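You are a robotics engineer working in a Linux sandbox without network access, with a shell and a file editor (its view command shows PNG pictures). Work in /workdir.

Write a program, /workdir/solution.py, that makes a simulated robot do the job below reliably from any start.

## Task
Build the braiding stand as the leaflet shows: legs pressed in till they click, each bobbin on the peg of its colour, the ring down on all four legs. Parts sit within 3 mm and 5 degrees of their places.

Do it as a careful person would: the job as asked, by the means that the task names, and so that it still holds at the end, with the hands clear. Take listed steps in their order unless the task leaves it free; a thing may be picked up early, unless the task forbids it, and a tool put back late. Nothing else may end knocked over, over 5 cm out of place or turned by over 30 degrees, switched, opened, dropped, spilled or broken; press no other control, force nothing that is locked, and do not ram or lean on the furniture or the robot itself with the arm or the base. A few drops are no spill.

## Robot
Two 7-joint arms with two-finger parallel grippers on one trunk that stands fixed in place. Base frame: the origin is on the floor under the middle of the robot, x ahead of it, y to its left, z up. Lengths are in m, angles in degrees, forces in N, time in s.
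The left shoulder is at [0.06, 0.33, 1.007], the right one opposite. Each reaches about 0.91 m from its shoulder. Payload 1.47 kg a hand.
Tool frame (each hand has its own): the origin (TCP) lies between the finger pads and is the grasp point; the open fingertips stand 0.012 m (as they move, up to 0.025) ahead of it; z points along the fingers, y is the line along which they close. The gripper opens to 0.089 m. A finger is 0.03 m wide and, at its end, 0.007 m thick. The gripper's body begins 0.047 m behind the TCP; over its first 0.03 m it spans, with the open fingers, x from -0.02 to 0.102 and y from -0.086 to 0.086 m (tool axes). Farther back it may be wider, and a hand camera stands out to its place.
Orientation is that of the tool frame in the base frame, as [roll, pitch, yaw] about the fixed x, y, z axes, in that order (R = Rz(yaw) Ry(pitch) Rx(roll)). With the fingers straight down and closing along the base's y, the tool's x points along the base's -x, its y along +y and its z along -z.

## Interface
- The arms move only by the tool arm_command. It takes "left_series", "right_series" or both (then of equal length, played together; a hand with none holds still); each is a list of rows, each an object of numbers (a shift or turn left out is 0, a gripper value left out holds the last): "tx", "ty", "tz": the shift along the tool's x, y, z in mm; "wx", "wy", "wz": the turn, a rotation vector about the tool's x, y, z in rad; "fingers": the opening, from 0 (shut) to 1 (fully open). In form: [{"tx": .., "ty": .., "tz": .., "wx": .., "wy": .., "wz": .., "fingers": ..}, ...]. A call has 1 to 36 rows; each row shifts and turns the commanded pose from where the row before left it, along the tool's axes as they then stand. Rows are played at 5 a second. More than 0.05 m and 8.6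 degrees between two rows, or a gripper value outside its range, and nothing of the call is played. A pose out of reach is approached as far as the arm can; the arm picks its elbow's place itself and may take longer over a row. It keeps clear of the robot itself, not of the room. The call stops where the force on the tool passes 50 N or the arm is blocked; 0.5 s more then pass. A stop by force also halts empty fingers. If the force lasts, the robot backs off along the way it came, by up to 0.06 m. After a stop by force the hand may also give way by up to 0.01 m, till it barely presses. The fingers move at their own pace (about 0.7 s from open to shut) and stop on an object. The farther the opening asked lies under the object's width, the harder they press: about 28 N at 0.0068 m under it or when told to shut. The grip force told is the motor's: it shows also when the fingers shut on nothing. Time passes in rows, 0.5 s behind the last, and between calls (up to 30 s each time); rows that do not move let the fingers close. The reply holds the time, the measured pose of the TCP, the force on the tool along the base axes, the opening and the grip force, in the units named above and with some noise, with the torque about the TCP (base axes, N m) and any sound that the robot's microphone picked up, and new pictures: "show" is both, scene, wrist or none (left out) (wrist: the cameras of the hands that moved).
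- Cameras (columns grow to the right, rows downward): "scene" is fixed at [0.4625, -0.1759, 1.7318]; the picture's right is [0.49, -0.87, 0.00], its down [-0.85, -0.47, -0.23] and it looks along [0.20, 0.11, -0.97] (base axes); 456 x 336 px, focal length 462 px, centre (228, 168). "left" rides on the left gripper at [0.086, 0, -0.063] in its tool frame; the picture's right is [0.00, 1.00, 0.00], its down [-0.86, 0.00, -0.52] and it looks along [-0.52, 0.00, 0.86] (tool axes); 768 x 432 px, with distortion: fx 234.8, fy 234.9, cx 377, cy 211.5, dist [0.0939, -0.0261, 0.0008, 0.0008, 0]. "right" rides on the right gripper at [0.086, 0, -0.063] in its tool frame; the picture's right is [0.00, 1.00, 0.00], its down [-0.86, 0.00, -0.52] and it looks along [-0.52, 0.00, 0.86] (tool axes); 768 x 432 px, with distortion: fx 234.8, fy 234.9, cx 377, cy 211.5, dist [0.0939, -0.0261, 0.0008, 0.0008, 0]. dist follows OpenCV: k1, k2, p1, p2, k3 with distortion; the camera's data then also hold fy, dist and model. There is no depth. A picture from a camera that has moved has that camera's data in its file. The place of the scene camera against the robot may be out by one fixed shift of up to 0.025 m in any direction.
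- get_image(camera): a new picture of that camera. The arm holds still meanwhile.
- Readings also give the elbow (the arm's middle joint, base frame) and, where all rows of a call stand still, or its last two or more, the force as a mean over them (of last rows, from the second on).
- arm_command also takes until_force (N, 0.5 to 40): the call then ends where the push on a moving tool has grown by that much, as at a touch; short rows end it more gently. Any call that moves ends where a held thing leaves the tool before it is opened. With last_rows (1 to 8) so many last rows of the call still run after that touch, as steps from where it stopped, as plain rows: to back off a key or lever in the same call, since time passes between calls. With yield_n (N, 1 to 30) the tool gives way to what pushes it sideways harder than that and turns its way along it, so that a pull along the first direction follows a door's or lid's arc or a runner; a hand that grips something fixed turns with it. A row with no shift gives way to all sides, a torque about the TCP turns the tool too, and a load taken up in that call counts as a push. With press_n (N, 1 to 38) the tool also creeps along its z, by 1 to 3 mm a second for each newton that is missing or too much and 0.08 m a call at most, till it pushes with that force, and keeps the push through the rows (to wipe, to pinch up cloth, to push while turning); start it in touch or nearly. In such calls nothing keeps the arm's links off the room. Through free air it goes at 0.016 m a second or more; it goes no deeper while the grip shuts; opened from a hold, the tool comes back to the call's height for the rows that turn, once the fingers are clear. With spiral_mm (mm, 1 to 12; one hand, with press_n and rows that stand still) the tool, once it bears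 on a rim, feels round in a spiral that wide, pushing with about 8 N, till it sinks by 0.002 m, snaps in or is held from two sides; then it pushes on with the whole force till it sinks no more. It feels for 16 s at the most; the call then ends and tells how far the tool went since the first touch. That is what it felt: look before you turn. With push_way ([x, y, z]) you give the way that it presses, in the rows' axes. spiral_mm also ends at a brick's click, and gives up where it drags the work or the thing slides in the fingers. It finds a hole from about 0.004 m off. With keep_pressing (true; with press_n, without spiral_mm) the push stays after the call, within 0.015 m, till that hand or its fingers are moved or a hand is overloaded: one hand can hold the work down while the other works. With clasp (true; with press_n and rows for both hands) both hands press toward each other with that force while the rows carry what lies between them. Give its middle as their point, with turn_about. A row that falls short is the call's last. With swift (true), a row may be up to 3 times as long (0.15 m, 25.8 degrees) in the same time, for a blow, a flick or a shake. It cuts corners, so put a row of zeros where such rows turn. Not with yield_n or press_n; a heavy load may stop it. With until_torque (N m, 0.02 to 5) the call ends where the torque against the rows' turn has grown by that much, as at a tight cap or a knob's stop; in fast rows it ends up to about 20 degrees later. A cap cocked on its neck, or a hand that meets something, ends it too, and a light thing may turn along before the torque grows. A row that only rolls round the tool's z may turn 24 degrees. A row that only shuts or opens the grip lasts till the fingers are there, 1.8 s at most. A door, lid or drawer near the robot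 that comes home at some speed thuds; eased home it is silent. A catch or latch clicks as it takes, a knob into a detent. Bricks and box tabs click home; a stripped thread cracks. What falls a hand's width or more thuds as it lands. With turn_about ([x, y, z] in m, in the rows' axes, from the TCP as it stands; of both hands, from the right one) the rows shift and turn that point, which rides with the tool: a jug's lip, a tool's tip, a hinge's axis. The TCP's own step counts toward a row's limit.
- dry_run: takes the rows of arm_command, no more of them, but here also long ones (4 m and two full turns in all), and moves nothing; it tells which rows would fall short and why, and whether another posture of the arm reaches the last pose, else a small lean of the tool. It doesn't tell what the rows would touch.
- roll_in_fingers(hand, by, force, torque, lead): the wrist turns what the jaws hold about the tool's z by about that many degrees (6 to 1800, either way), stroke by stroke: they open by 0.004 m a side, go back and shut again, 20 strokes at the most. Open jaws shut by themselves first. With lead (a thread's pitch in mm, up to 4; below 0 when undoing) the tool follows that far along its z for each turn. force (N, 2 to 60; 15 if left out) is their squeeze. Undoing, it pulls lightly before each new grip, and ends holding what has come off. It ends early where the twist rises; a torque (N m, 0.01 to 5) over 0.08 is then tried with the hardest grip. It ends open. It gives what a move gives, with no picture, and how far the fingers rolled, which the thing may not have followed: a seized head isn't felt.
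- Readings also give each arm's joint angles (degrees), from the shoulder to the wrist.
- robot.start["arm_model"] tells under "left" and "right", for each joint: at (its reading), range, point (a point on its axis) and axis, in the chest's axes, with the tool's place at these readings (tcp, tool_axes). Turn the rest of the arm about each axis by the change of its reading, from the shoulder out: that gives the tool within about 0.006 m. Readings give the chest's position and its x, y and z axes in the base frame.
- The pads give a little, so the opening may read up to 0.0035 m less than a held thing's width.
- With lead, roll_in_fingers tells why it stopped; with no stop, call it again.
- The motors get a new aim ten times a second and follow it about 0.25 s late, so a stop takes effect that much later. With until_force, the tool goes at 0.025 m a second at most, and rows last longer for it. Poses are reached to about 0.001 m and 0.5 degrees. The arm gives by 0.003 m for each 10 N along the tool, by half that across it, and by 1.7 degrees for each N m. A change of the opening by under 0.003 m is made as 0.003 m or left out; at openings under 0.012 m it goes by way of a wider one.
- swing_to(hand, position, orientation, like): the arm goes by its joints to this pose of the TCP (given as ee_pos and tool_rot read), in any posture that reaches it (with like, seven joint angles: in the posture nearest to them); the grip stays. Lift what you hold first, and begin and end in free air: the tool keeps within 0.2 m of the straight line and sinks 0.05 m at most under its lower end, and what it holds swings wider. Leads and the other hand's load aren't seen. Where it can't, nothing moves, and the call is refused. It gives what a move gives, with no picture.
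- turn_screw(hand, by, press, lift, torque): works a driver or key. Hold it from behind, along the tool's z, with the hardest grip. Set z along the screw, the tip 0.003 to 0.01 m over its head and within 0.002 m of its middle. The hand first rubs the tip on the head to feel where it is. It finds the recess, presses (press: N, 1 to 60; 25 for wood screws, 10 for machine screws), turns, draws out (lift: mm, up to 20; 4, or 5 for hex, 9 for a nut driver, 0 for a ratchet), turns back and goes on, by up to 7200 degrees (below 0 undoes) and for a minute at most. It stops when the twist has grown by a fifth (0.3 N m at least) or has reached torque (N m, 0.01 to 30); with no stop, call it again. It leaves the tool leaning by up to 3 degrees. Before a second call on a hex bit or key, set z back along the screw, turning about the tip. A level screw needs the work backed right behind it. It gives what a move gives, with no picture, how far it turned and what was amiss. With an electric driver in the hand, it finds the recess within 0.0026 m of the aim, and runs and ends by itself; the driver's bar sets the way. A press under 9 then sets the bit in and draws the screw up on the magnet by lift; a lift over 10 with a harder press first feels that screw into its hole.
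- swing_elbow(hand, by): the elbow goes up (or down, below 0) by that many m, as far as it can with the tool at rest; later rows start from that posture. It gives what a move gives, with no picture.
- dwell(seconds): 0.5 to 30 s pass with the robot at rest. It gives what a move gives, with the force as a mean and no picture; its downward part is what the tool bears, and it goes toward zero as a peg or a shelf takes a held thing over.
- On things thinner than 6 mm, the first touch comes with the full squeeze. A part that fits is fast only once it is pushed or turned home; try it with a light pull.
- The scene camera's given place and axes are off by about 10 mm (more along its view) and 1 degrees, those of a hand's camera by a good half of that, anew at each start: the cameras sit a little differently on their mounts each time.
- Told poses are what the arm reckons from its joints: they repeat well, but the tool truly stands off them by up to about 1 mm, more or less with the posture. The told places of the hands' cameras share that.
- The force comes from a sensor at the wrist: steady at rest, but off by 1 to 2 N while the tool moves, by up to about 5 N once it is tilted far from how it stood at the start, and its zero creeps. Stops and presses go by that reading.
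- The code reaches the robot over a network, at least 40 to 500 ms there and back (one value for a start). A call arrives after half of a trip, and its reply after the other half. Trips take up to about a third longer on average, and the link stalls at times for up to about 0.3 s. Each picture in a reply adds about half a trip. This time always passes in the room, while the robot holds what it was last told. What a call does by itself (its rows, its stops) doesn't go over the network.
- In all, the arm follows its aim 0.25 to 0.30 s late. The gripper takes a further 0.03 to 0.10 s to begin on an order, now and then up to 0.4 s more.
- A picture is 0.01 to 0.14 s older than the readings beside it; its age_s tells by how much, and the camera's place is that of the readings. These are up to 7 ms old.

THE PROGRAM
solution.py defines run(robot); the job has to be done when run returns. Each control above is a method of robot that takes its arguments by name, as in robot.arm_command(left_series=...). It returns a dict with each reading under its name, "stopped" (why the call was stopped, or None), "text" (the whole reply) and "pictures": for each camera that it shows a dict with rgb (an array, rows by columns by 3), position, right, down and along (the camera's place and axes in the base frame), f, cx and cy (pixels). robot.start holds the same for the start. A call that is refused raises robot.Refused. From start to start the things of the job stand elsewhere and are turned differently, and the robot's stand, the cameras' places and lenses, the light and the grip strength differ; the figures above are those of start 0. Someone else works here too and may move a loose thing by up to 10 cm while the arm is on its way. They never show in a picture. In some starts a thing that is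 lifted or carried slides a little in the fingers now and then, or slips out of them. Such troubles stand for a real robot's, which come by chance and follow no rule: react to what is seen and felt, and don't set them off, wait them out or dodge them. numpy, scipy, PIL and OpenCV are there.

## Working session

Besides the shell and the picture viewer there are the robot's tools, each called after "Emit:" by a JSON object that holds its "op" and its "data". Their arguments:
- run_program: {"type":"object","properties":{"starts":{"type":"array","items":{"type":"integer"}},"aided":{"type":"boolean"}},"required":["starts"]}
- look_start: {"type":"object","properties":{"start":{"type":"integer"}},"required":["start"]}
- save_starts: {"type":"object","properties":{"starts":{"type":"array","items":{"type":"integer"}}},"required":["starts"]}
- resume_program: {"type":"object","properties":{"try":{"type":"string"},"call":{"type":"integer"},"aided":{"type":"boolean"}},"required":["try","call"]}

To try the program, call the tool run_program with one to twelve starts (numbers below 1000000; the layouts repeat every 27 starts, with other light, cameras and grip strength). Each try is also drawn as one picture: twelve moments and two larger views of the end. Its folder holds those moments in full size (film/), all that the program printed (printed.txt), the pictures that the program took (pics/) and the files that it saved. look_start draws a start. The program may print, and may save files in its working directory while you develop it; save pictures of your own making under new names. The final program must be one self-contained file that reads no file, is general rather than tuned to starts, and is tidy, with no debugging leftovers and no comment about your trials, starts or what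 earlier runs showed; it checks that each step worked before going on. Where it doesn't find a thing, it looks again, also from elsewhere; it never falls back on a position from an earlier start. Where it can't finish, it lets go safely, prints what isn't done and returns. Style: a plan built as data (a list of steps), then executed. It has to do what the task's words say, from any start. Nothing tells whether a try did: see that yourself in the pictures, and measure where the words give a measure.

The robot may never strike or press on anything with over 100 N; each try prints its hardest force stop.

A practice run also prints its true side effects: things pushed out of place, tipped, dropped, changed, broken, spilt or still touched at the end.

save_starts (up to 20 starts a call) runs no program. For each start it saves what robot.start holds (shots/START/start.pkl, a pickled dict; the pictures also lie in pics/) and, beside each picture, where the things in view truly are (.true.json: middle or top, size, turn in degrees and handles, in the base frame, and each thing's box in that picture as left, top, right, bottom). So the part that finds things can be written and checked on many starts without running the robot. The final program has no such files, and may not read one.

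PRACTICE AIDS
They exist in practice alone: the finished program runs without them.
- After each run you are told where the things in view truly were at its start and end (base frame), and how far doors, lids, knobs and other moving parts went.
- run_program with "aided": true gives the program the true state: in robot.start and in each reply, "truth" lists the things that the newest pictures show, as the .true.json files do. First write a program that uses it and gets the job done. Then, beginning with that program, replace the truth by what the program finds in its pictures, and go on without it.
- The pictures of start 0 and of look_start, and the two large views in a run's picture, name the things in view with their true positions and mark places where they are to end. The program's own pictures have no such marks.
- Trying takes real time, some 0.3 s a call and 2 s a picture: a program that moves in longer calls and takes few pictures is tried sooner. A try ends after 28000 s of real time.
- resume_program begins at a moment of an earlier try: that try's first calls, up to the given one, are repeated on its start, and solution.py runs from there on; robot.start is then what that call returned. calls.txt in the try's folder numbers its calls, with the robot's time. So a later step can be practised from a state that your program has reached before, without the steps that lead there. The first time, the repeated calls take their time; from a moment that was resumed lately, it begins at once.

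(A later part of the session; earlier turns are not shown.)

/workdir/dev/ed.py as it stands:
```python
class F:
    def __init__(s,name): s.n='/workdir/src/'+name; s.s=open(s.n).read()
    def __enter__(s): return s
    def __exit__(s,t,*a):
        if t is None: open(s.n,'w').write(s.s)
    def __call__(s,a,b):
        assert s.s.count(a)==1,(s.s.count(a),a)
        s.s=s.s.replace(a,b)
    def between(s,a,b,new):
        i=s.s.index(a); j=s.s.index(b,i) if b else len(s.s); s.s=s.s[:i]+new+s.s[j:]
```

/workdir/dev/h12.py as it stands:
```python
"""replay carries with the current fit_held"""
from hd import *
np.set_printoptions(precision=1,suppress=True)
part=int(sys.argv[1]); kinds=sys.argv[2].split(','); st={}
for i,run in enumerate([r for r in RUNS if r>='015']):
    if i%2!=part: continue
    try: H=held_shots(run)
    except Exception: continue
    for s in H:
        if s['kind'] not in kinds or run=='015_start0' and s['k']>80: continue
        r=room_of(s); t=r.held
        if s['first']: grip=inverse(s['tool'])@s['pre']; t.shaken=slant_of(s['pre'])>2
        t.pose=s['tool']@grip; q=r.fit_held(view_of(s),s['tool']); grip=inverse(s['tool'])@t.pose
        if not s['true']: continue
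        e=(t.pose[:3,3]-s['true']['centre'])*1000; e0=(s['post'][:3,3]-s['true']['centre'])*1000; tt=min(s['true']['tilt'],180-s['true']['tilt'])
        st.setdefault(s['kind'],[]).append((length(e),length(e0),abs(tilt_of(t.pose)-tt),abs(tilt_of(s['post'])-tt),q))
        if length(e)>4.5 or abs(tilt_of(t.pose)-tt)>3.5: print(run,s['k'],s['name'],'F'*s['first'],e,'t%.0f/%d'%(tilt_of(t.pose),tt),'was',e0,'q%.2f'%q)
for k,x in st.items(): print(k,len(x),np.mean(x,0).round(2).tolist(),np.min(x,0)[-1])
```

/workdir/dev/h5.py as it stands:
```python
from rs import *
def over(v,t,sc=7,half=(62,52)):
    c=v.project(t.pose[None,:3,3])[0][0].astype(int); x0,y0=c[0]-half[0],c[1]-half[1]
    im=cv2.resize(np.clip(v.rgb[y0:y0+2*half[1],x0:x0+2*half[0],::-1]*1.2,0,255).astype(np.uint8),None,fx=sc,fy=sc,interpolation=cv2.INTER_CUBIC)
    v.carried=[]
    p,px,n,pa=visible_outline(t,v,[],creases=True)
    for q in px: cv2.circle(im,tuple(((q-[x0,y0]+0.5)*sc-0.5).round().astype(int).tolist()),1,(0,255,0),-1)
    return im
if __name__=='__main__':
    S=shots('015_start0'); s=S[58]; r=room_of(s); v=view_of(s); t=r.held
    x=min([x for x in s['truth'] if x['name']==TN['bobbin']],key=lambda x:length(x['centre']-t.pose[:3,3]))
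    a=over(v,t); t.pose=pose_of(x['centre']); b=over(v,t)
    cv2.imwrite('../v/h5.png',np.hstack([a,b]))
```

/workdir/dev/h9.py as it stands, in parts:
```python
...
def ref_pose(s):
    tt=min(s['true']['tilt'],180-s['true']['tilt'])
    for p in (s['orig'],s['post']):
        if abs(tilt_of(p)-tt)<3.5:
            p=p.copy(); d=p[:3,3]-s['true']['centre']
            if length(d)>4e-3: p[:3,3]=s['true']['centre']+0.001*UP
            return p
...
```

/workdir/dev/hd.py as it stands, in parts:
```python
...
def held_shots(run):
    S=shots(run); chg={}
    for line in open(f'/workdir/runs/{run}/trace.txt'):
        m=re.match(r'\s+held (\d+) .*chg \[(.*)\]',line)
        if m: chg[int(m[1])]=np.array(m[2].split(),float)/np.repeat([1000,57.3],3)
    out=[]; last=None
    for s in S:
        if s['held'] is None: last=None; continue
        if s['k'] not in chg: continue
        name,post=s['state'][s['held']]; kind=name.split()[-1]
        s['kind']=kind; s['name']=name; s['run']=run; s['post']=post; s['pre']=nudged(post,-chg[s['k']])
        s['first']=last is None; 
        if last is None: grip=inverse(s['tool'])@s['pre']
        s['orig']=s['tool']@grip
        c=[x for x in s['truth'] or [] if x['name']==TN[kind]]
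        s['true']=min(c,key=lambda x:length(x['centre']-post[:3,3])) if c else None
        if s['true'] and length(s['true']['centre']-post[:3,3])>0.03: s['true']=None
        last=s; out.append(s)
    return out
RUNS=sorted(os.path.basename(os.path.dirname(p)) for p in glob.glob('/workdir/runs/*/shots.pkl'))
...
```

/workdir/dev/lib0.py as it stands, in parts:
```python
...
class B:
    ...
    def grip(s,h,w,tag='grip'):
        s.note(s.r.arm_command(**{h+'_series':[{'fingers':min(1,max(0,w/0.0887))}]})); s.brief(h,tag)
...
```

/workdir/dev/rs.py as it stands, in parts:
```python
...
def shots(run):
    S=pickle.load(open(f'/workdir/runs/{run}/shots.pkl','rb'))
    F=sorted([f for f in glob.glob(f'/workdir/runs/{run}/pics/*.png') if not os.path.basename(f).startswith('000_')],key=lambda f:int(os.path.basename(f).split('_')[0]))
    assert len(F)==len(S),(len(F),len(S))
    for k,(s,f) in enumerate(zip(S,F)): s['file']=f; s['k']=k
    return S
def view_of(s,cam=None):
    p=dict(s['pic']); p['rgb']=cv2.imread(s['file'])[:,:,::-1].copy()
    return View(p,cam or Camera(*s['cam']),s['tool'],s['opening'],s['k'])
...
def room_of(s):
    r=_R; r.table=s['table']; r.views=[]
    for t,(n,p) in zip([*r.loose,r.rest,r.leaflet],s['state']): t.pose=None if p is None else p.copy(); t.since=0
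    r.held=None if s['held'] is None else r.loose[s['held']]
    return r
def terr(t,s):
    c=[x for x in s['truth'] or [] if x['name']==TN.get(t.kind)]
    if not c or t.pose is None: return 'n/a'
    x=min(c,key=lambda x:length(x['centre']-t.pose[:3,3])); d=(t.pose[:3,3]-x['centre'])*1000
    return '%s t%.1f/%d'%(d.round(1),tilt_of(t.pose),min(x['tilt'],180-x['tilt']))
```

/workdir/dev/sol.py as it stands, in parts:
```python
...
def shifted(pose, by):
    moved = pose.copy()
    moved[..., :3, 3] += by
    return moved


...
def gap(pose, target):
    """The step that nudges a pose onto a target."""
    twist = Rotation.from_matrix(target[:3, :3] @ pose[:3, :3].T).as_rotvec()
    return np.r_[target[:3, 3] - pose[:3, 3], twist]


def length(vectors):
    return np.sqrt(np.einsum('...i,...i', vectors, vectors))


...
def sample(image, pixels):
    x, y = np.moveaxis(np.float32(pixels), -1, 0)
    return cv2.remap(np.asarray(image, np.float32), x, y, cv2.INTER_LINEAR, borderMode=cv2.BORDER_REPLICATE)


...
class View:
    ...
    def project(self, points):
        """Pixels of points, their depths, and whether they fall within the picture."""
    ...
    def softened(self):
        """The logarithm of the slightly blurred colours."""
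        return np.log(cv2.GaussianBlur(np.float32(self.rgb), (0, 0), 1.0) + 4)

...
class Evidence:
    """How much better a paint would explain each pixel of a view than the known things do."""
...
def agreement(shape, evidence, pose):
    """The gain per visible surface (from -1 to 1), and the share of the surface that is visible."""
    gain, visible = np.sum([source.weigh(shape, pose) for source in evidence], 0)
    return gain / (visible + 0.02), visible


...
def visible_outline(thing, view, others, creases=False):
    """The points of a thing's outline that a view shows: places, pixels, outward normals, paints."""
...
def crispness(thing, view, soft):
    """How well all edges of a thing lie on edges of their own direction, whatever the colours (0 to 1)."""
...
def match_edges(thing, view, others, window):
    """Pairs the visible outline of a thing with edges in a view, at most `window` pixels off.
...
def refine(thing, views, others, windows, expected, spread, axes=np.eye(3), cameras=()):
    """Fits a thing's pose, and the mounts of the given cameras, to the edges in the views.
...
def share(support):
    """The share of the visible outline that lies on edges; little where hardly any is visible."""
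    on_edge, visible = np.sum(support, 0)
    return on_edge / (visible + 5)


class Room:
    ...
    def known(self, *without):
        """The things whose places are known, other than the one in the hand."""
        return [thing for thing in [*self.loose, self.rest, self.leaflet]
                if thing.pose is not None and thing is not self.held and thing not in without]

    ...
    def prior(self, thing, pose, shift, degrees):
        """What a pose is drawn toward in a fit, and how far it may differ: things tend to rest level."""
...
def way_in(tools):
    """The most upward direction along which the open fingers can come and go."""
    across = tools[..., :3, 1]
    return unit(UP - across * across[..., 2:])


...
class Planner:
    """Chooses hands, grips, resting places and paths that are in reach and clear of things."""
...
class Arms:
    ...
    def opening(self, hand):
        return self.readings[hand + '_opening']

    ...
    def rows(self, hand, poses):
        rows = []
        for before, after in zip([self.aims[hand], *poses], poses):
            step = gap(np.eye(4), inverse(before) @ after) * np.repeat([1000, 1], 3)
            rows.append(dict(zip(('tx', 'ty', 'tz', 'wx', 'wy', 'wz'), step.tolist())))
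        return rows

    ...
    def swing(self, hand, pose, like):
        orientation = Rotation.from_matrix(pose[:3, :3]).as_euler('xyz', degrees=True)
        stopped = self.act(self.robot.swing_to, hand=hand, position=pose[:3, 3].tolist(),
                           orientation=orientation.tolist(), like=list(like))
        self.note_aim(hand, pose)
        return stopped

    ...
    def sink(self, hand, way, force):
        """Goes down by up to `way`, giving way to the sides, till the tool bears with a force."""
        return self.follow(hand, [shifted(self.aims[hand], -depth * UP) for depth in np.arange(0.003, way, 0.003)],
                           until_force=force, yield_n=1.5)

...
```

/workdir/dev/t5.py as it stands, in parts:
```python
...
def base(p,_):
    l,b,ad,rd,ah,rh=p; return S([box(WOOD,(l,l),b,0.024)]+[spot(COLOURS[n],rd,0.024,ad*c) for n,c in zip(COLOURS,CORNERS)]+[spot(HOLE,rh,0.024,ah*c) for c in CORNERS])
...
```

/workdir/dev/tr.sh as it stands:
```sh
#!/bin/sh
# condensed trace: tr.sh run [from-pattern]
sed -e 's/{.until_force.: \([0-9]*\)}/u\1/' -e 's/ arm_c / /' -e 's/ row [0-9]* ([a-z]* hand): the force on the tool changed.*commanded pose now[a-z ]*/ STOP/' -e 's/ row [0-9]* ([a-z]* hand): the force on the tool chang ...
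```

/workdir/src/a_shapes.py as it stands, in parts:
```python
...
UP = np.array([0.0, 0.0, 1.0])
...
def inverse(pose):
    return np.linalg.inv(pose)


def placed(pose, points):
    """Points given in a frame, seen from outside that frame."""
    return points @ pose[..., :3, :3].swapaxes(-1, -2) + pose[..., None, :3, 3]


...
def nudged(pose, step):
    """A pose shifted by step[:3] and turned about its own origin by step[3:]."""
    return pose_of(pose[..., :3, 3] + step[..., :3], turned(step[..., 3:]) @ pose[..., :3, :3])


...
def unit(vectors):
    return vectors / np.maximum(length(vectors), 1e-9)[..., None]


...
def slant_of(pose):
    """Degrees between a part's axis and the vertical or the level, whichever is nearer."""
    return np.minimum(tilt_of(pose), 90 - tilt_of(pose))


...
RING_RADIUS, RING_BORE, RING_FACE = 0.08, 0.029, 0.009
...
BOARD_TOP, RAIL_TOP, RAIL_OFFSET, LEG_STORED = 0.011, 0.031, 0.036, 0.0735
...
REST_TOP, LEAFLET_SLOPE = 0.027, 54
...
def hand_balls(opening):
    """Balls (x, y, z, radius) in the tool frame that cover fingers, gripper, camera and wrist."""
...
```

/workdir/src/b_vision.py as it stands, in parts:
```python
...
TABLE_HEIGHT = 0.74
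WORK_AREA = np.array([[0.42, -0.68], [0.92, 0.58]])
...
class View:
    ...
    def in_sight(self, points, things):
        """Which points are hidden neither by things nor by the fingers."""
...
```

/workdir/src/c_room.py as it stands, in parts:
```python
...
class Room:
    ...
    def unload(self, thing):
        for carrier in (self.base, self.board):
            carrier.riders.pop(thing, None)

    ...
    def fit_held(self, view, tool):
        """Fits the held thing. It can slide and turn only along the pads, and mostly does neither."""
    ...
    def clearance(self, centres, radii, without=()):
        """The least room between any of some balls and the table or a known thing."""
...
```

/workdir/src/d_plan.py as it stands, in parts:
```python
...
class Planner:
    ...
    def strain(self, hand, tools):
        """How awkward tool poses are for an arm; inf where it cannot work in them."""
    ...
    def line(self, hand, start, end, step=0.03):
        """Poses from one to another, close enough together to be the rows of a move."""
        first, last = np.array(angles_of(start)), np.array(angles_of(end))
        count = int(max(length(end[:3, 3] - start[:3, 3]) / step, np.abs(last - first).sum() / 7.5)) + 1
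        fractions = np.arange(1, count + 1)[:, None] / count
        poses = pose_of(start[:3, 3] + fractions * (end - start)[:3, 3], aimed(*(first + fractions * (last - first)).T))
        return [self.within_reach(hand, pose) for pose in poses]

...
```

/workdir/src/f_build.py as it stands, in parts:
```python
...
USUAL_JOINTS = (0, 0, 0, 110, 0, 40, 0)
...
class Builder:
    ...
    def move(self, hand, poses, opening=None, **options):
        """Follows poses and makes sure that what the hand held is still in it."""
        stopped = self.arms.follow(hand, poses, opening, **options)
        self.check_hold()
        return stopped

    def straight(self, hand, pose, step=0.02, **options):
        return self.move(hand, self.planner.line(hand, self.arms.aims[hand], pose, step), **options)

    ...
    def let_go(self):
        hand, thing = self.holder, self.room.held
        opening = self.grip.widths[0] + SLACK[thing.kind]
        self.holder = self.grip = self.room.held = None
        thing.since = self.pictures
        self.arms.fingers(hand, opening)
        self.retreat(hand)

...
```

View /workdir/runs/024_start9/film.png

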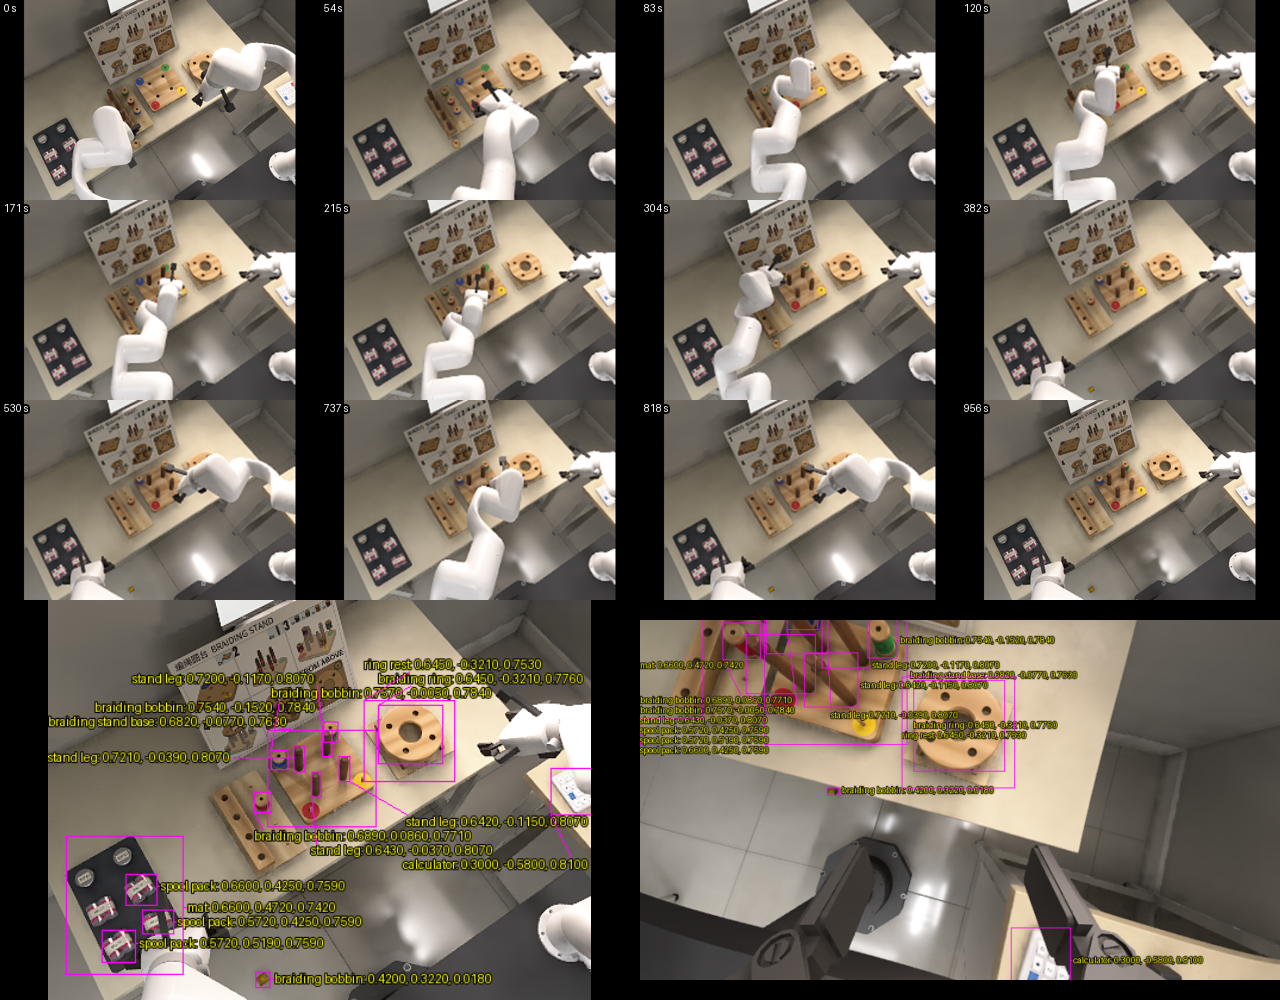

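```bash
cd /workdir/dev; ./tr.sh 024_start3 | sed -n '/== press in the leg by the yellow/,/== press in the leg by the red/p' | cut -c1-150 | head -42; cat > mv.py <<'E'
"""things that moved between shots while not held"""
from hd import *
np.set_printoptions(precision=0,suppress=True)
for run in RUNS:
    try: S=shots(run)
    except Exception: continue
    last={}
    for s in S:
        for x in s['truth'] or []:
            if x['name'] in ('braiding stand base','leg board','ring rest','leaflet'):
                p=np.array(x['centre'])
                if x['name'] in last and length(p-last[x['name']][0])>0.008: print(run,last[x['name']][1],s['k'],x['name'],(p-last[x['name']][0])*1000,'held' if s['held'] is not None else '')
                last[x['name']]=(p,s['k'])
E
python mv.py
```

```text
== press in the leg by the yellow peg
 CHOOSE leg left cost 0.7 final [.7442 .1058 .8490|-0.0 30.0 0.1] [.6358 -.1822 .8425|-45.0 30.0 0.0] .0216
90 200s l 3 [.7216 -.1103 .9189|-40.0 39.7 -0.0] o30.3 F [0.6 -1.1 -0.6]
91 204s l 10 [.7445 .1059 .9186|0.2 29.9 -0.3] o39.4 F [0.2 -0.5 -0.5] J [1 36 23 86 -40 35 45] 
 look 22 ?leg err[0.7 0.8 1.7] t0.0/0
93 207s l 2 [.7441 .1060 .9079|0.2 29.9 -0.3] o39.4 F [0. -0.4 -0.6]
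94 210s l 4 u6 [.7440 .1056 .8489|0.0 30.1 0.2] o39.4 F [0.2 -0.4 -0.3]
95 212s l 1 [.7441 .1059 .8491|0.0 30.1 0.2] o22.1 F [0.2 -0.2 -0.2]
96 214s l 6 [.7439 .1062 .8982|0.0 30.1 0.2] o22.1 F [0.1 -0.4 -0.7]
 held 23 0.43 leg err[55.3 1. -8.8] t0.2/0 chg [-3.2 -0.3 -59.6 0. 0. 0. ]
 look 23 
 CHOOSE leg left cost 0.0 final [.7439 .1062 .8982|0.0 30.1 0.2] [.6384 -.1841 .9022|-39.4 30.1 0.0] .0221
99 222s l 17 [.6385 -.1839 .9969|-39.3 30.0 -0.1] o22.1 F [0.3 -0.9 -0.7] J [20 47 37 62 -36 49 18] 
 held 24 0.37 leg err[-2. 2.9 -42.7] t0.1/0 chg [0.5 -0.2 16.3 0. -0. -0. ]
 look 24 base err[0.6 0.4 1.5] t0.0/0 y-0.1
 MISHAP things are not quite as they seemed
 CHOOSE leg left cost 0.0 final [.6385 -.1839 .9969|-39.3 30.0 -0.1] [.6391 -.1840 .8860|-39.4 30.0 -0.0] .0221
102 226s l 2 [.6395 -.1842 .9969|-39.3 30.1 -0.0] o22.1 F [0.5 -0.8 -0.9]
 held 25 0.37 leg err[-2.4 3.2 -44.1] t0.1/0 chg [-0.6 0.6 -1.4 -0. 0. -0. ]
 look 25 base err[0.6 0.1 1.5] t0.0/0 y-0.0
104 232s l 5 u6 [.6391 -.1841 .9365|-39.3 30.1 -0.0] o22.1 F [0.7 -0.9 -0.8]
 held 26 0.39 leg err[-1.7 3. -42.7] t0.1/0 chg [0. -0.4 0.7 -0. 0. -0. ]
 look 26 base err[0.2 0.2 1.5] t0.0/0 y-0.1
 slide_in [.6392 -.1845 .8867|-39.5 30.1 0.1]
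106 236s l 3 u5 [.6392 -.1841 .9123|-39.8 30.0 0.0] o22.1 F [0.7 -0.9 -0.7]
107 240s l 16 u8 [.6392 -.1844 .8669|-39.8 30.0 0.0] o22.1 F [0.4 -0.8 -0.6]
108 241s l 2 [.6386 -.1840 .8631|-39.8 30.0 0.0] o22.1 F [0.5 -0.9 -0.6]
109 243s l 3 [.6386 -.1840 .8632|-39.8 30.0 0.0] o22.1 F [0.6 -0.9 -0.6]
110 244s l 1 [.6386 -.1840 .8632|-39.8 30.0 0.0] o30.3 F [0.4 -1. -0.4]
111 246s l 5 [.6381 -.1842 .9331|-39.8 30.0 0.0] o30.3 F [0.5 -0.9 -0.5]
 look 27 base err[0.3 0.6 1.8] t0.0/0 y-0.1; ?leg LOST LOST leg
 MISHAP the leg is not where it was
 find 1 leg LOST
114 250s l 5 [.6514 -.0797 .9335|-44.9 24.9 -0.3] o88.7 F [0.4 -1. -0.4]
 look 28 
 find 2 leg err[0.3 -0.2 0.4] t24.4/24
 CHOOSE leg left cost 0.6 final [.6177 -.1622 .8264|-46.8 54.4 0.0] [.6367 -.1823 .8230|-45.0 30.0 0.1] .0216
117 258s l 6 [.6172 -.1630 .9335|-46.7 54.3 -0.3] o39.1 F [1.1 -1.4 -0.3]
 look 29 leg err[0.3 -0. 0.7] t24.3/24
119 262s l 3 u6 [.6180 -.1617 .8959|-46.7 54.2 -0.2] o39.1 F [1. -1.3 -0.6]
 look 30 leg err[0.1 0. 0.6] t24.3/24
121 266s l 3 [.6186 -.1605 .8868|-40.6 54.5 -2.7] o39.1 F [1.1 -1.2 -0.7]
008_start2 39 40 leg board [ 4. 17.  0.] held
015_start2 31 32 braiding stand base [-4.  9.  0.] 
021_start0 25 26 braiding stand base [-8.  3.  0.] 
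021_start13 20 21 braiding stand base [-9.  2.  0.] 
021_start5 32 33 braiding stand base [-10.   2.   0.] 
```

```bash
cd /workdir/dev; cat > h15.py <<'E'
from hd import *
from h5 import over
np.set_printoptions(precision=1,suppress=True)
ims=[]
for s in [s for s in held_shots('024_start3') if s['k'] in (23,24)]:
    v=view_of(s); soft=v.softened(); r=room_of(s); thing=r.held; tool=s['tool']; pre=s['orig']; rows=[]
    for drop in np.arange(-0.012,0.065,0.004).round(3):
        trial=copy(thing); trial.pose=shifted(pre,-drop*way_in(tool))
        refine(trial,[v],[],(9,5,3),trial.pose,[0.003,0.001,0.003,0.003,0.002,0.003],axes=tool[:3,:3])
        rows.append((crispness(trial,v,soft),drop,trial,len(visible_outline(trial,v,[],True)[0])))
    print(s['k'],[(round(float(c),2),int(d*1000),int(1000*(pre-t.pose)[2,3]),n) for c,d,t,n in rows])
    thing.pose=pre; print(crispness(thing,v,soft),terr(thing,s)); ims.append(over(v,thing,3,(70,75))); thing.pose=s['post']; ims.append(over(v,thing,3,(70,75)))
cv2.imwrite('../v/h15.png',np.hstack(ims[:3]))
E
python h15.py
```

```text
23 [(0.42, -12, -14, 166), (0.41, -8, -12, 163), (0.43, -4, -7, 145), (0.43, 0, -7, 145), (0.41, 4, -5, 142), (0.34, 8, 1, 129), (0.31, 12, 5, 131), (0.33, 16, 12, 124), (0.38, 20, 17, 117), (0.41, 24, 24, 109), (0.39, 28, 30, 107), (0.41, 32, 32, 107), (0.4, 36, 34, 106), (0.41, 40, 40, 108), (0.42, 44, 44, 112), (0.46, 48, 51, 120), (0.47, 52, 54, 119), (0.47, 56, 59, 120), (0.47, 60, 62, 123), (0.47, 64, 65, 122)]
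0.33465514 [0.5 1.3 0.8] t0.2/1
24 [(0.38, -12, -13, 162), (0.48, -8, -7, 144), (0.63, -4, 0, 134), (0.63, 0, 0, 132), (0.63, 4, 0, 132), (0.42, 8, 8, 127), (0.41, 12, 11, 127), (0.42, 16, 14, 126), (0.43, 20, 21, 123), (0.39, 24, 25, 122), (0.42, 28, 31, 123), (0.39, 32, 35, 121), (0.4, 36, 36, 123), (0.4, 40, 38, 123), (0.41, 44, 40, 125), (0.35, 48, 48, 125), (0.34, 52, 51, 125), (0.37, 56, 57, 126), (0.34, 60, 61, 122), (0.35, 64, 65, 123)]
0.44733727 [0.4 1.5 0.5] t0.1/0
```

View /workdir/v/h15.png

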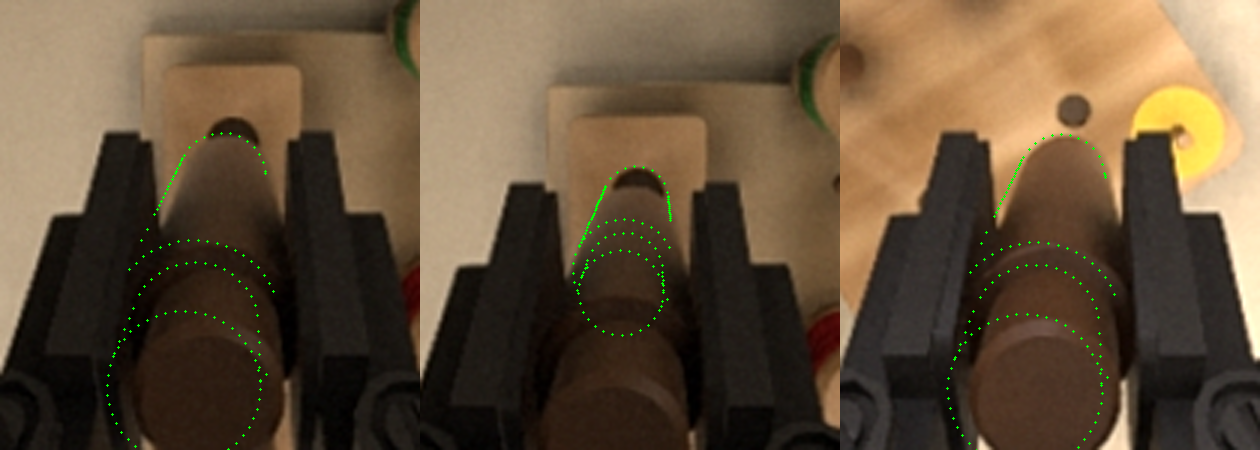

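```bash
cd /workdir/dev; cat > h16.py <<'E'
"""grid tables of crispness about the reference pose"""
from hd import *
from h9 import ref_pose
def crisp_grid(thing,view,soft,shifts):
    points,_,normals,_=visible_outline(thing,view,[],creases=True)
    if not len(points): return np.zeros(len(shifts)),0
    pixels,depth,_=view.project(points+shifts[:,None])
    leeway=np.maximum(0.8,0.0004*view.focal/depth)[...,None]
    lines=np.concatenate([pixels+side*leeway*normals for side in (-1,0,1)])
    across,along=(length(sample(soft,lines+way)-sample(soft,lines-way)) for way in (normals,normals[:,::-1]*[1,-1]))
    return (np.maximum(across-along,0)/(across+along+0.03)).reshape(3,len(shifts),-1).max(0).sum(1)/(len(points)+5),len(points)
G=np.arange(-3,4)*0.0008; XY=np.array(list(itertools.product(G,G))); DROPS=np.arange(-0.06,0.0701,0.002)
if __name__=='__main__':
  part=int(sys.argv[1]); out=[]; n=0
  for run in RUNS:
    if run<'015': continue
    try: H=held_shots(run)
    except Exception: continue
    for s in H:
        if s['kind']=='ring' or not s['true'] or run=='015_start0' and s['k']>80: continue
        if (run,s['k']) in [('024_start3',k) for k in (23,24,25,26)]: s['true']=dict(s['true'],centre=s['orig'][:3,3],tilt=0)
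        ref=ref_pose(s)
        if ref is None: continue
        n+=1
        if n%2!=part: continue
        v=view_of(s); soft=v.softened(); r=room_of(s); thing=r.held; tool=s['tool']; up=way_in(tool)
        shifts=XY@np.array([np.cross(up,tool[:3,1]),tool[:3,1]]); T=[]; N=[]
        for d in DROPS:
            thing.pose=shifted(ref,-d*up); c,m=crisp_grid(thing,v,soft,shifts); T.append(c); N.append(m)
        out.append(dict(run=run,k=s['k'],kind=s['kind'],ref=ref,tool=tool,eye=v.eye,T=np.array(T),N=np.array(N),true=s['true'],first=s['first']))
  pickle.dump(out,open(f'/tmp/h16_{part}.pkl','wb'))
E
sed -i "s/if s\['true'\] and length(s\['true'\]\['centre'\]-post\[:3,3\])>0.03: s\['true'\]=None/if s['true'] and length(s['true']['centre']-post[:3,3])>0.07: s['true']=None/" hd.py
time (python h16.py 0 & python h16.py 1; wait)
cat > h17.py <<'E'
from h16 import *
D=pickle.load(open('/tmp/h16_0.pkl','rb'))+pickle.load(open('/tmp/h16_1.pkl','rb'))
np.set_printoptions(precision=2,suppress=True)
pen=0.01*(length(XY)/0.0015)**2
for kind in ('leg','bobbin'):
    X=[d for d in D if d['kind']==kind]; rows=[]
    for d in X:
        P=(d['T']-pen).max(1); near=np.abs(DROPS)<0.0041; top=0.066 if kind=='leg' else 0.026
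        low=(DROPS>0.0061)&(DROPS<top); high=(DROPS<-0.0061)&(DROPS>-top)
        rows.append((P[near].max(),P[np.abs(DROPS)<1e-4][0],P[low].max(),P[high].max(),DROPS[near][P[near].argmax()]*1000)); d['row']=rows[-1]; d['P']=P
    R=np.array(rows); q=[0,1,5,25,50,95,100]
    print(kind,len(R)); print(' true',np.percentile(R[:,0],q),'\n at0',np.percentile(R[:,1],q),'\n false low',np.percentile(R[:,2],q),'\n margin at0 vs low',np.percentile(R[:,1]-R[:,2],q),'\n margin true vs high',np.percentile(R[:,0]-R[:,3],q),'\n best drop',np.percentile(R[:,4],q))
    for d in sorted(X,key=lambda d:d['row'][1]-d['row'][2])[:7]: print('   ',d['run'],d['k'],np.array(d['row']),DROPS[d['P'].argmax()].round(3))
E
python h17.py
```

```text
leg 255
 true [0.53 0.57 0.6  0.63 0.65 0.7  0.72] 
 at0 [0.52 0.54 0.59 0.63 0.65 0.7  0.72] 
 false low [0.43 0.44 0.46 0.49 0.52 0.58 0.63] 
 margin at0 vs low [-0.03  0.02  0.05  0.11  0.14  0.19  0.24] 
 margin true vs high [-0.03 -0.02  0.03  0.1   0.12  0.18  0.23] 
 best drop [-4. -2. -2.  0.  0.  2.  4.]
    023_start1 20 [0.63 0.53 0.56 0.48 2.  ] 0.002
    021_start5 20 [0.61 0.52 0.51 0.5  4.  ] 0.004
    024_start7 13 [0.65 0.65 0.63 0.51 4.  ] 0.004
    023_start1 12 [0.64 0.61 0.58 0.49 4.  ] 0.004
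    024_start7 12 [0.63 0.61 0.59 0.46 2.  ] 0.002
    023_start1 19 [0.64 0.58 0.56 0.5  4.  ] 0.004
    023_start1 14 [0.66 0.63 0.61 0.5  4.  ] 0.004
bobbin 280
 true [0.49 0.51 0.56 0.63 0.67 0.73 0.78] 
 at0 [0.49 0.51 0.55 0.62 0.66 0.73 0.77] 
 false low [0.21 0.3  0.42 0.49 0.53 0.6  0.7 ] 
 margin at0 vs low [-0.03  0.01  0.07  0.1   0.13  0.21  0.45] 
 margin true vs high [-0.01  0.01  0.02  0.05  0.09  0.22  0.43] 
 best drop [-4. -4. -4. -2.  0.  2.  4.]
    021_start13 43 [0.51 0.5  0.54 0.47 2.  ] 0.028
    021_start13 42 [ 0.52  0.52  0.54  0.48 -2.  ] 0.024
    023_start22 51 [0.49 0.49 0.49 0.47 0.  ] 0.018
    023_start22 49 [0.52 0.52 0.51 0.5  4.  ] 0.004
    023_start22 50 [ 0.51  0.5   0.48  0.49 -4.  ] -0.004
    023_start6 42 [ 0.53  0.51  0.48  0.47 -2.  ] -0.002
    021_start13 41 [0.51 0.51 0.46 0.44 0.  ] 0.0
real	1m48.468s
user	3m29.851s
sys	0m2.544s
```

```bash
cd /workdir/dev; cat > b3.py <<'E'
from rs import *
np.set_printoptions(precision=2,suppress=True)
S=shots('024_start3'); ims=[]
for k in (76,77,82,89):
    s=S[k]; r=room_of(s); v=view_of(s); t=r.base; others=r.known(t); trial=copy(t)
    sup=refine(trial,[v],others,(6,4,3,2),*r.prior(t,t.pose,0.002,2))
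    print(k,sup,share(sup),agreement(t.shape,[Evidence(v,others)],t.pose),gap(t.pose,trial.pose)*1000)
    im=v.rgb[:,:,::-1].copy(); p,n,e,w=match_edges(trial,v,others,2); px=v.project(p)[0]
    for q,x,ww in zip(px,e,w): cv2.circle(im,tuple(q.round().astype(int).tolist()),1,(0,255,0) if length(q-x)<1.2 and ww>0.25 else (0,0,255) if ww>0.25 else (255,0,0),-1)
    ims.append(im[20:420,130:630])
cv2.imwrite('../v/b3.png',np.hstack([ims[1],ims[3]]))
E
python b3.py
```

```text
76 [[57 88]] 0.6129032258064516 (np.float64(0.22125918592958446), np.float64(0.15986069562607183)) [ 0.51  0.32 -0.15  0.08  0.58  2.35]
77 [[60 97]] 0.5882352941176471 (np.float64(0.24744157616366222), np.float64(0.1389373517331955)) [-0.21 -0.1   0.26  0.01 -0.08 -0.34]
82 [[54 89]] 0.574468085106383 (np.float64(0.19995153279926553), np.float64(0.15984939855067354)) [ 0.56 -0.17 -0.02  0.07  0.44  0.66]
89 [[56 90]] 0.5894736842105263 (np.float64(0.23757956093418062), np.float64(0.15434103922139536)) [ 1.79  0.19 -0.3   0.06  0.47  2.43]
```

View /workdir/v/b3.png

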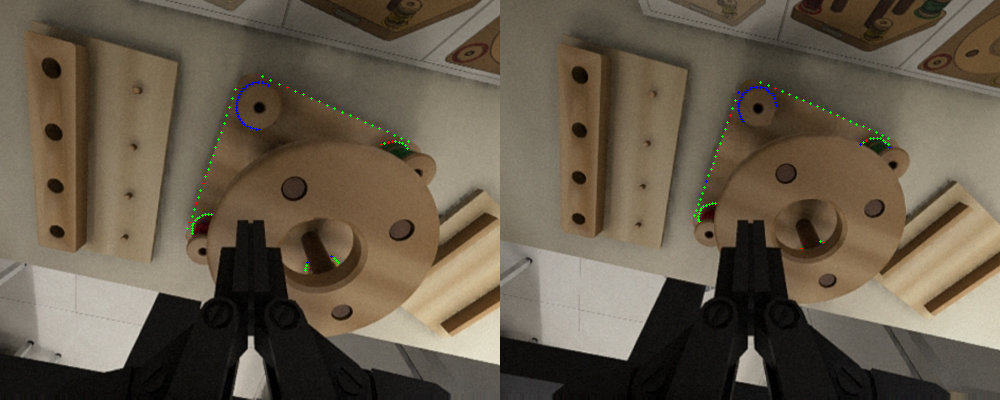

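```bash
cd /workdir/dev; grep -h "swing" ../runs/02[1-4]*/trace.txt | grep -v REFUSED | awk '{print $0}' | grep -E " o(2[12]|3[56]|40|5[45])\.[0-9]" | cut -c1-100 | head; python - <<'E'
from ed import F
with F('a_shapes.py') as f:
    f('''        self.shaken = False  # may well have turned in the fingers since it was last seen
''','')
with F('b_vision.py') as f:
    f('''    keep &= view.in_sight(points + 0.0004 * outwards, [thing, *others])
''','''    keep &= view.in_sight(points + 0.0004 * outwards, [thing, *others])
    if thing.riders:
        keep &= view.in_sight(points - 0.002 * outwards, others)
''')
    f.between('def crispness(','def match_edges(','''def crispness(thing, view, soft, shifts):
    """For each of some shifts of a thing, how well its edges lie on edges of their own direction (0 to 1)."""
    points, _, normals, _ = visible_outline(thing, view, [], creases=True)
    if not len(points):
        return np.zeros(len(shifts))
    pixels, depth, _ = view.project(points + shifts[:, None])
    leeway = np.maximum(0.8, 0.0004 * view.focal / depth)[..., None]
    lines = np.concatenate([pixels + side * leeway * normals for side in (-1, 0, 1)])
    across, along = (length(sample(soft, lines + way) - sample(soft, lines - way))
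                     for way in (normals, normals[:, ::-1] * [1, -1]))
    ratings = np.maximum(across - along, 0) / (across + along + 0.03)
    return ratings.reshape(3, len(shifts), -1).max(0).sum(1) / (len(points) + 5)


''')
with F('c_room.py') as f:
    f('''        self.held = None
''','''        self.held = None
        self.slid, self.shaken = 0.0, False  # how far the held thing has slid, and whether it may well have turned
''')
    f('''                height = pose[2, 3] - self.table - LEG_STORED
''','''                height = pose[2, 3] - self.table - LEG_STORED
            if thing is self.ring:
                height = pose[2, 3] - self.table - REST_TOP - RING_FACE
''')
    f('''    def lose(self, thing, since):''','''    def hold(self, thing):
        self.unload(thing)
        self.held, self.slid, self.shaken = thing, 0.0, slant_of(thing.pose) > 2

    def lose(self, thing, since):''')
    f("if gone or (thing is self.base and support[0, 1] > 60) else None","if gone or (thing is self.base and support[0, 1] > 60 and quality < 0.5) else None")
    f.between('    def fit_held(','    def clearance(','''    def fit_held(self, view, tool):
        """Fits the held thing. It can slide down and turn along the pads, and mostly does neither."""
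        thing, soft, up = self.held, view.softened(), way_in(tool)
        axes = np.column_stack([np.cross(tool[:3, 1], up), tool[:3, 1], up])
        shifts = 0.0008 * np.array(list(itertools.product(range(-3, 4), range(-3, 4), [0]))) @ axes.T
        end_on = abs(unit(thing.pose[:3, 3] - view.eye) @ thing.pose[:3, 2]) > 0.9
        swivel_doubt = 0.03 if self.shaken else 0.2 if thing.kind == 'bobbin' and end_on else 0.08

        def rated(pose, swivel):
            merits = crispness(thing.at(pose), view, soft, shifts) - (length(shifts) / 0.015) ** 2
            doubt = min(0.045, 8 * abs((pose - thing.pose)[:3, 3] @ up)) + swivel_doubt * bool(swivel)
            return merits.max() - doubt, shifted(pose, shifts[merits.argmax()]), swivel

        def polished(pose, swivel):
            trial, sag = thing.at(pose), 0.1 if thing.kind == 'ring' else 0.003
            spread = [0.002, 0.001, 0.002, sag, 0.03 if swivel or thing.kind == 'ring' else 0.002, sag]
            refine(trial, [view], [], (9, 5, 3) if thing.kind == 'ring' else (3, 2), pose, spread, axes)
            merit, _, _ = rated(trial.pose, swivel)
            return merit + 0.01 - 10 * length(rated(trial.pose, swivel)[1][:3, 3] - trial.pose[:3, 3]), trial.pose, swivel

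        drops = np.arange(-self.slid - 0.004, 0.065 if thing.kind == 'leg' else 0.025, 0.002)
        changes = [(0, 0)] + [(drop, 0) for drop in drops]
        changes += itertools.product((-0.003, 0, 0.003, 0.008), (-0.5, -0.4, -0.3, -0.2, -0.1, 0.1, 0.2, 0.3, 0.4, 0.5))
        fits = [rated(nudged(tool, np.r_[-drop * up, swivel * tool[:3, 1]]) @ inverse(tool) @ thing.pose, swivel)
                for drop, swivel in changes]
        fits += [polished(pose, swivel) for _, pose, swivel in fits[:1] + sorted(fits, key=lambda fit: fit[0])[-3:]]
        quality, pose, _ = max(fits, key=lambda fit: fit[0])
        if quality > 0.4:
            self.slid += (thing.pose - pose)[:3, 3] @ up
            thing.pose = shifted(pose, min(self.slid, 0) * up)
            self.slid, self.shaken = max(self.slid, 0), False
        view.carried = [copy(thing)]
        return quality

''')
with F('a_shapes.py') as f:
    f('''    def distance(self, points):
        local = placed(inverse(self.pose), points)
''','''    def at(self, pose):
        """A stand-in for the thing, at another pose."""
        stand_in = copy(self)
        stand_in.pose = pose
        return stand_in

    def distance(self, points):
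        local = placed(inverse(self.pose), points)
''')
with F('c_room.py') as f:
    f('''            trial = copy(thing)
            trial.pose = start
''','''            trial = thing.at(start)
''')
with F('d_plan.py') as f:
    f('''        part = copy(thing)
        part.pose = pose
''','')
    f("SLACK[thing.kind], part, [thing])","SLACK[thing.kind], thing.at(pose), [thing])")
    f('''    def path(self, hand, start, end, opening, grip=None):
        """Poses that rise, cross over everything, and stop at or above the end."""
        balls = hand_balls(opening)
        if grip is not None:
            points = placed(inverse(grip), self.room.held.shape.points)
            balls = np.vstack([balls, np.c_[points, np.full(len(points), 0.003)]])
            balls = np.vstack([balls, balls[-len(points):] - np.r_[0.02 * start[2, :3], 0]])
''','''    def low_path(self, hand, start, end, opening, grip):
        """Poses that carry the held part slowly and low, over or around things, to the end or above it."""
        points = placed(inverse(grip), self.room.held.shape.points)
        part = np.c_[points, np.full(len(points), 0.003)]
        balls = np.vstack([hand_balls(opening), part, part - np.r_[0.02 * start[2, :3], 0]])
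        direct = np.array([start, *self.line(hand, start, end, CARRY_STEP)])
        direct[:, 2, 3] = min(start[2, 3], end[2, 3])
        aside = np.cross(UP, (end - start)[:3, 3])
        fractions, lifts = np.linspace(0, 1, len(direct)), np.arange(0, 0.2, 0.01)
        needed = np.minimum(0.008 + 0.2 * length(aside) * np.minimum(fractions, 1 - fractions), 0.014)
        apart = length(aside) * np.abs(fractions[:, None] - fractions)
        options = []
        for bow in (0, -0.15, 0.15, -0.3, 0.3):
            poses = shifted(direct, bow * np.outer(np.sin(np.pi * fractions), aside))
            room = np.array([self.room.clearance(placed(poses, balls[:, :3]) + lift * UP, balls[:, 3]) for lift in lifts])
            rises = ((room < needed) * (lifts[:, None] + 0.01)).max(0)
            rises[-1] = max(rises[-1], end[2, 3] - direct[0, 2, 3])
            rises = (rises - 2 * np.maximum(apart - 0.015, 0)).max(1)
            poses = shifted(poses, np.outer(rises, UP))
            near_edge = np.maximum(self.room.front - poses[:, 0, 3], 0)
            awkward = np.minimum(self.strain(hand, poses), 100)
            options.append(((rises + near_edge + 0.002 * awkward).mean() + 0.1 * abs(bow) * length(aside), poses))
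        poses = min(options, key=lambda option: option[0])[1]
        return [pose for pair in zip([start, *poses], poses) for pose in self.line(hand, *pair, 1.5 * CARRY_STEP)]

    def path(self, hand, start, end, opening):
        """Poses that let an empty hand rise, cross over everything, and stop at or above the end."""
        balls = hand_balls(opening)
''')
    f("HOVER = 0.05\n","HOVER, CARRY_STEP = 0.05, 0.012\n")
with F('c_room.py') as f:
    f('''        self.table = TABLE_HEIGHT
''','''        self.table = TABLE_HEIGHT
        self.front = WORK_AREA[0, 0]  # what is carried nearer to the robot than this could fall off the table
''')
    f('''        self.table = self.base.pose[2, 3]
''','''        self.table, self.front = self.base.pose[2, 3], self.base.pose[0, 3] - 0.1
''')
with F('f_build.py') as f:
    f('''        grip = self.grip.poses[0] if hand == self.holder else None
        return self.planner.path(hand, self.arms.aims[hand], pose, max(opening or 0, self.arms.opening(hand)), grip)
''','''        start, opening = self.arms.aims[hand], max(opening or 0, self.arms.opening(hand))
        if hand == self.holder:
            return self.planner.low_path(hand, start, pose, opening, self.grip.poses[0])
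        return self.planner.path(hand, start, pose, opening)
''')
    f('''        stopped = self.arms.swing(hand, there, USUAL_JOINTS)
''','''        try:
            stopped = self.arms.swing(hand, there, USUAL_JOINTS)
        except Mishap:
            stopped = self.straight(hand, there, 0.03) or self.arms.swing(hand, there, USUAL_JOINTS)
''')
    f('''            self.room.held.shaken, self.misses = True, self.misses + 1
''','''            self.room.shaken, self.misses = True, self.misses + 1
''')
    f('''        self.room.unload(thing)
        self.holder, self.room.held, thing.shaken = hand, thing, slant_of(thing.pose) > 2
''','''        self.room.hold(thing)
        self.holder = hand
''')
    f("self.arms.sink(hand, depth + 0.03, 8)","self.arms.sink(hand, depth + 0.07, 8)")
    f("self.straight(hand, shifted(tool, -0.004 * UP), step=0.002, until_force=3)","self.straight(hand, shifted(tool, -0.03 * UP), step=0.002, until_force=3)")
    f("down = above < (0.003 if presses else 0.002) and degrees < 5","down = above < (0.003 if presses or seat in self.felt else 0.002) and degrees < 5")
    f("self.clicked, self.presses = set(), {}","self.clicked, self.felt, self.presses = set(), set(), {}  # seats whose parts were heard or felt to go home")
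    f('''        self.let_go()
        thing.pose = shifted(anchor.pose @ place''','''        if move.final and height < 0.0015:
            self.felt.add(seat)
        self.let_go()
        thing.pose = shifted(anchor.pose @ place''')
    f('''                self.clicked.discard(seat)
''','''                self.clicked.discard(seat)
                self.felt.discard(seat)
''')
E
sed -i "s/if s\['first'\]: grip=inverse(s\['tool'\])@s\['pre'\]; t.shaken=slant_of(s\['pre'\])>2/if s['first']: grip=inverse(s['tool'])@s['pre']; r.shaken=slant_of(s['pre'])>2; r.slid=0/" h12.py
sed -i "s/^        if not s\['true'\]: continue/        if not s['true'] or (run,s['k'])==('024_start3',23): continue/; s/if length(e)>4.5 or/if length(e)>5 or/" h12.py
time (python h12.py 0 bobbin,ring,leg & python h12.py 1 bobbin,ring,leg; wait)
```

```text
021_start13 42 green bobbin  [-1.9  1.1  4.7] t90/90 was [-2.1  0.7  2.2] q0.53
021_start13 43 green bobbin  [-2.3 -0.   4.8] t90/90 was [-2.2  0.2  1.6] q0.51
021_start13 47 green bobbin F [-2.6 -1.9  5.6] t90/90 was [-2.3 -1.6  4.5] q0.63
021_start13 48 green bobbin  [ 1.5 -4.2  2.7] t0/0 was [ 1.2 -5.3  3.3] q0.59
leg 120 [1.82, 1.86, 0.28, 0.31, 0.68] 0.5545789171642719
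bobbin 132 [1.91, 2.59, 0.33, 0.42, 0.67] 0.4932229348261847
ring 25 [1.5, 1.61, 0.32, 0.32, 0.78] 0.7491009641292362
015_start0 78 red bobbin  [ 1.8 -2.6  5.2] t20/22 was [-0.2 -1.   2.1] q0.64
015_start0 80 red bobbin  [ 3.5 -1.9  5.5] t15/18 was [ 0.9 -0.7  1.4] q0.60
023_start15 68 yellow bobbin F [ 0.4 -0.6  0.3] t90/86 was [-0.5 -2.   2.7] q0.62
023_start15 69 yellow bobbin  [-4.7  0.8  0.3] t0/4 was [-4.6  0.7  1.5] q0.75
023_start15 70 yellow bobbin  [-4.6  0.9  0.4] t0/4 was [-4.5  0.8  1.7] q0.74
leg 134 [1.55, 2.58, 0.28, 0.34, 0.67] 0.600139098542291
bobbin 151 [1.73, 2.56, 0.53, 1.32, 0.67] 0.5421050072410244
ring 21 [1.82, 2.01, 0.27, 0.27, 0.77] 0.7026550722452868
real	2m22.241s
user	4m27.849s
sys	0m3.685s
```

```bash
cd /workdir/dev; python - <<'E'
from ed import F
with F('c_room.py') as f:
    f('''        def rated(pose, swivel):
''','''        def rated(pose, swivel, shifts=grid):
''')
    f("        shifts = 0.0008 * np.array(","        grid = 0.0008 * np.array(")
    f('''            merit, _, _ = rated(trial.pose, swivel)
            return merit + 0.01 - 10 * length(rated(trial.pose, swivel)[1][:3, 3] - trial.pose[:3, 3]), trial.pose, swivel
''','''            return rated(trial.pose, swivel, np.zeros((1, 3)))[0] + 0.01, trial.pose, swivel
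''')
E
cat > lp.py <<'E'
from hd import *
import time
np.set_printoptions(precision=0,suppress=True)
sh={'left':np.array([0.06,0.33,1.007]),'right':np.array([0.06,-0.33,1.007])}; P=None
for run in sys.argv[1:]:
    H=held_shots(run)
    for i,s in enumerate(H):
        if not s['first'] or i+1>=len(H) or H[i+1]['first']: continue
        j=i
        while j+1<len(H) and not H[j+1]['first']: j+=1
        r=room_of(s); r.front=r.base.pose[0,3]-0.1; P=P or Planner(r,sh); t=time.time()
        path=np.array(P.low_path(s['hand'],s['tool'],H[j]['tool'],s['opening'],inverse(s['post'])@s['tool']))
        a,b=s['tool'][:3,3],H[j]['tool'][:3,3]; side=((path[:,:3,3]-a)@unit(np.cross(UP,b-a)))
        print(run,s['name'],'%.1fs'%(time.time()-t),len(path),'old %.0f'%(1000*H[i+1]['tool'][2,3]),'from %.0f to %.0f'%(a[2]*1000,b[2]*1000),'bow %.0f'%(1000*side[np.abs(side).argmax()]),(path[np.linspace(0,len(path)-1,9).astype(int),2,3]*1000))
E
python lp.py 024_start9 024_start11 023_start22
```

```text
024_start9 leg 0.4s 26 old 928 from 898 to 892 bow -0 [902. 922. 922. 922. 913. 902. 902. 902. 892.]
024_start9 leg 0.3s 22 old 913 from 868 to 862 bow -37 [872. 872. 882. 892. 872. 872. 872. 872. 862.]
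024_start9 leg 0.4s 30 old 897 from 867 to 861 bow 0 [871. 891. 891. 891. 871. 891. 891. 871. 861.]
024_start9 leg 0.3s 20 old 897 from 867 to 861 bow -0 [871. 883. 891. 891. 891. 891. 871. 871. 861.]
024_start9 green bobbin 0.4s 24 old 939 from 837 to 848 bow 72 [837. 848. 867. 867. 857. 857. 857. 877. 877.]
024_start9 blue bobbin 0.3s 16 old 909 from 837 to 849 bow 23 [847. 857. 867. 867. 867. 867. 857. 857. 857.]
024_start11 leg 0.4s 27 old 928 from 897 to 892 bow -0 [902. 922. 922. 922. 906. 902. 902. 902. 892.]
024_start11 leg 0.3s 22 old 896 from 867 to 861 bow -37 [871. 871. 881. 881. 871. 871. 871. 871. 861.]
024_start11 leg 0.4s 28 old 896 from 866 to 862 bow 0 [872. 892. 892. 892. 872. 872. 892. 872. 862.]
024_start11 leg 0.3s 20 old 897 from 867 to 862 bow 0 [872. 884. 892. 892. 892. 892. 872. 872. 862.]
024_start11 green bobbin 0.4s 24 old 937 from 836 to 847 bow 73 [836. 842. 866. 866. 856. 856. 856. 876. 876.]
024_start11 blue bobbin 0.4s 16 old 894 from 836 to 849 bow 24 [846. 856. 866. 866. 866. 866. 846. 856. 856.]
024_start11 yellow bobbin 0.3s 17 old 894 from 826 to 848 bow 0 [826. 826. 826. 836. 836. 840. 856. 856. 856.]
024_start11 red bobbin 0.3s 12 old 895 from 836 to 850 bow -17 [836. 836. 836. 836. 841. 848. 856. 856. 856.]
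024_start11 ring 0.4s 26 old 915 from 834 to 915 bow -0 [834. 834. 854. 887. 914. 924. 924. 924. 924.]
023_start22 leg 0.4s 29 old 928 from 898 to 894 bow 0 [904. 924. 924. 924. 894. 904. 904. 904. 894.]
023_start22 leg 0.4s 24 old 897 from 866 to 861 bow -40 [871. 871. 871. 861. 861. 871. 871. 871. 861.]
023_start22 leg 0.4s 28 old 896 from 868 to 862 bow -0 [872. 892. 892. 892. 874. 882. 872. 872. 862.]
023_start22 leg 0.3s 24 old 896 from 867 to 860 bow -0 [870. 870. 890. 890. 890. 873. 870. 870. 860.]
023_start22 green bobbin 0.4s 26 old 938 from 838 to 848 bow 74 [848. 858. 858. 838. 838. 840. 868. 878. 868.]
023_start22 blue bobbin 0.3s 19 old 907 from 837 to 862 bow -0 [840. 857. 857. 857. 840. 837. 840. 857. 862.]
023_start22 yellow bobbin 0.3s 23 old 858 from 830 to 828 bow -37 [838. 838. 838. 838. 848. 848. 848. 839. 828.]
023_start22 yellow bobbin 0.6s 41 old 934 from 824 to 844 bow -0 [824. 844. 854. 834. 853. 906. 924. 924. 896.]
023_start22 red bobbin 0.3s 14 old 894 from 837 to 849 bow -0 [837. 837. 837. 837. 837. 837. 847. 857. 857.]
023_start22 ring 0.4s 28 old 917 from 834 to 917 bow -0 [834. 834. 839. 879. 907. 924. 924. 924. 924.]
```

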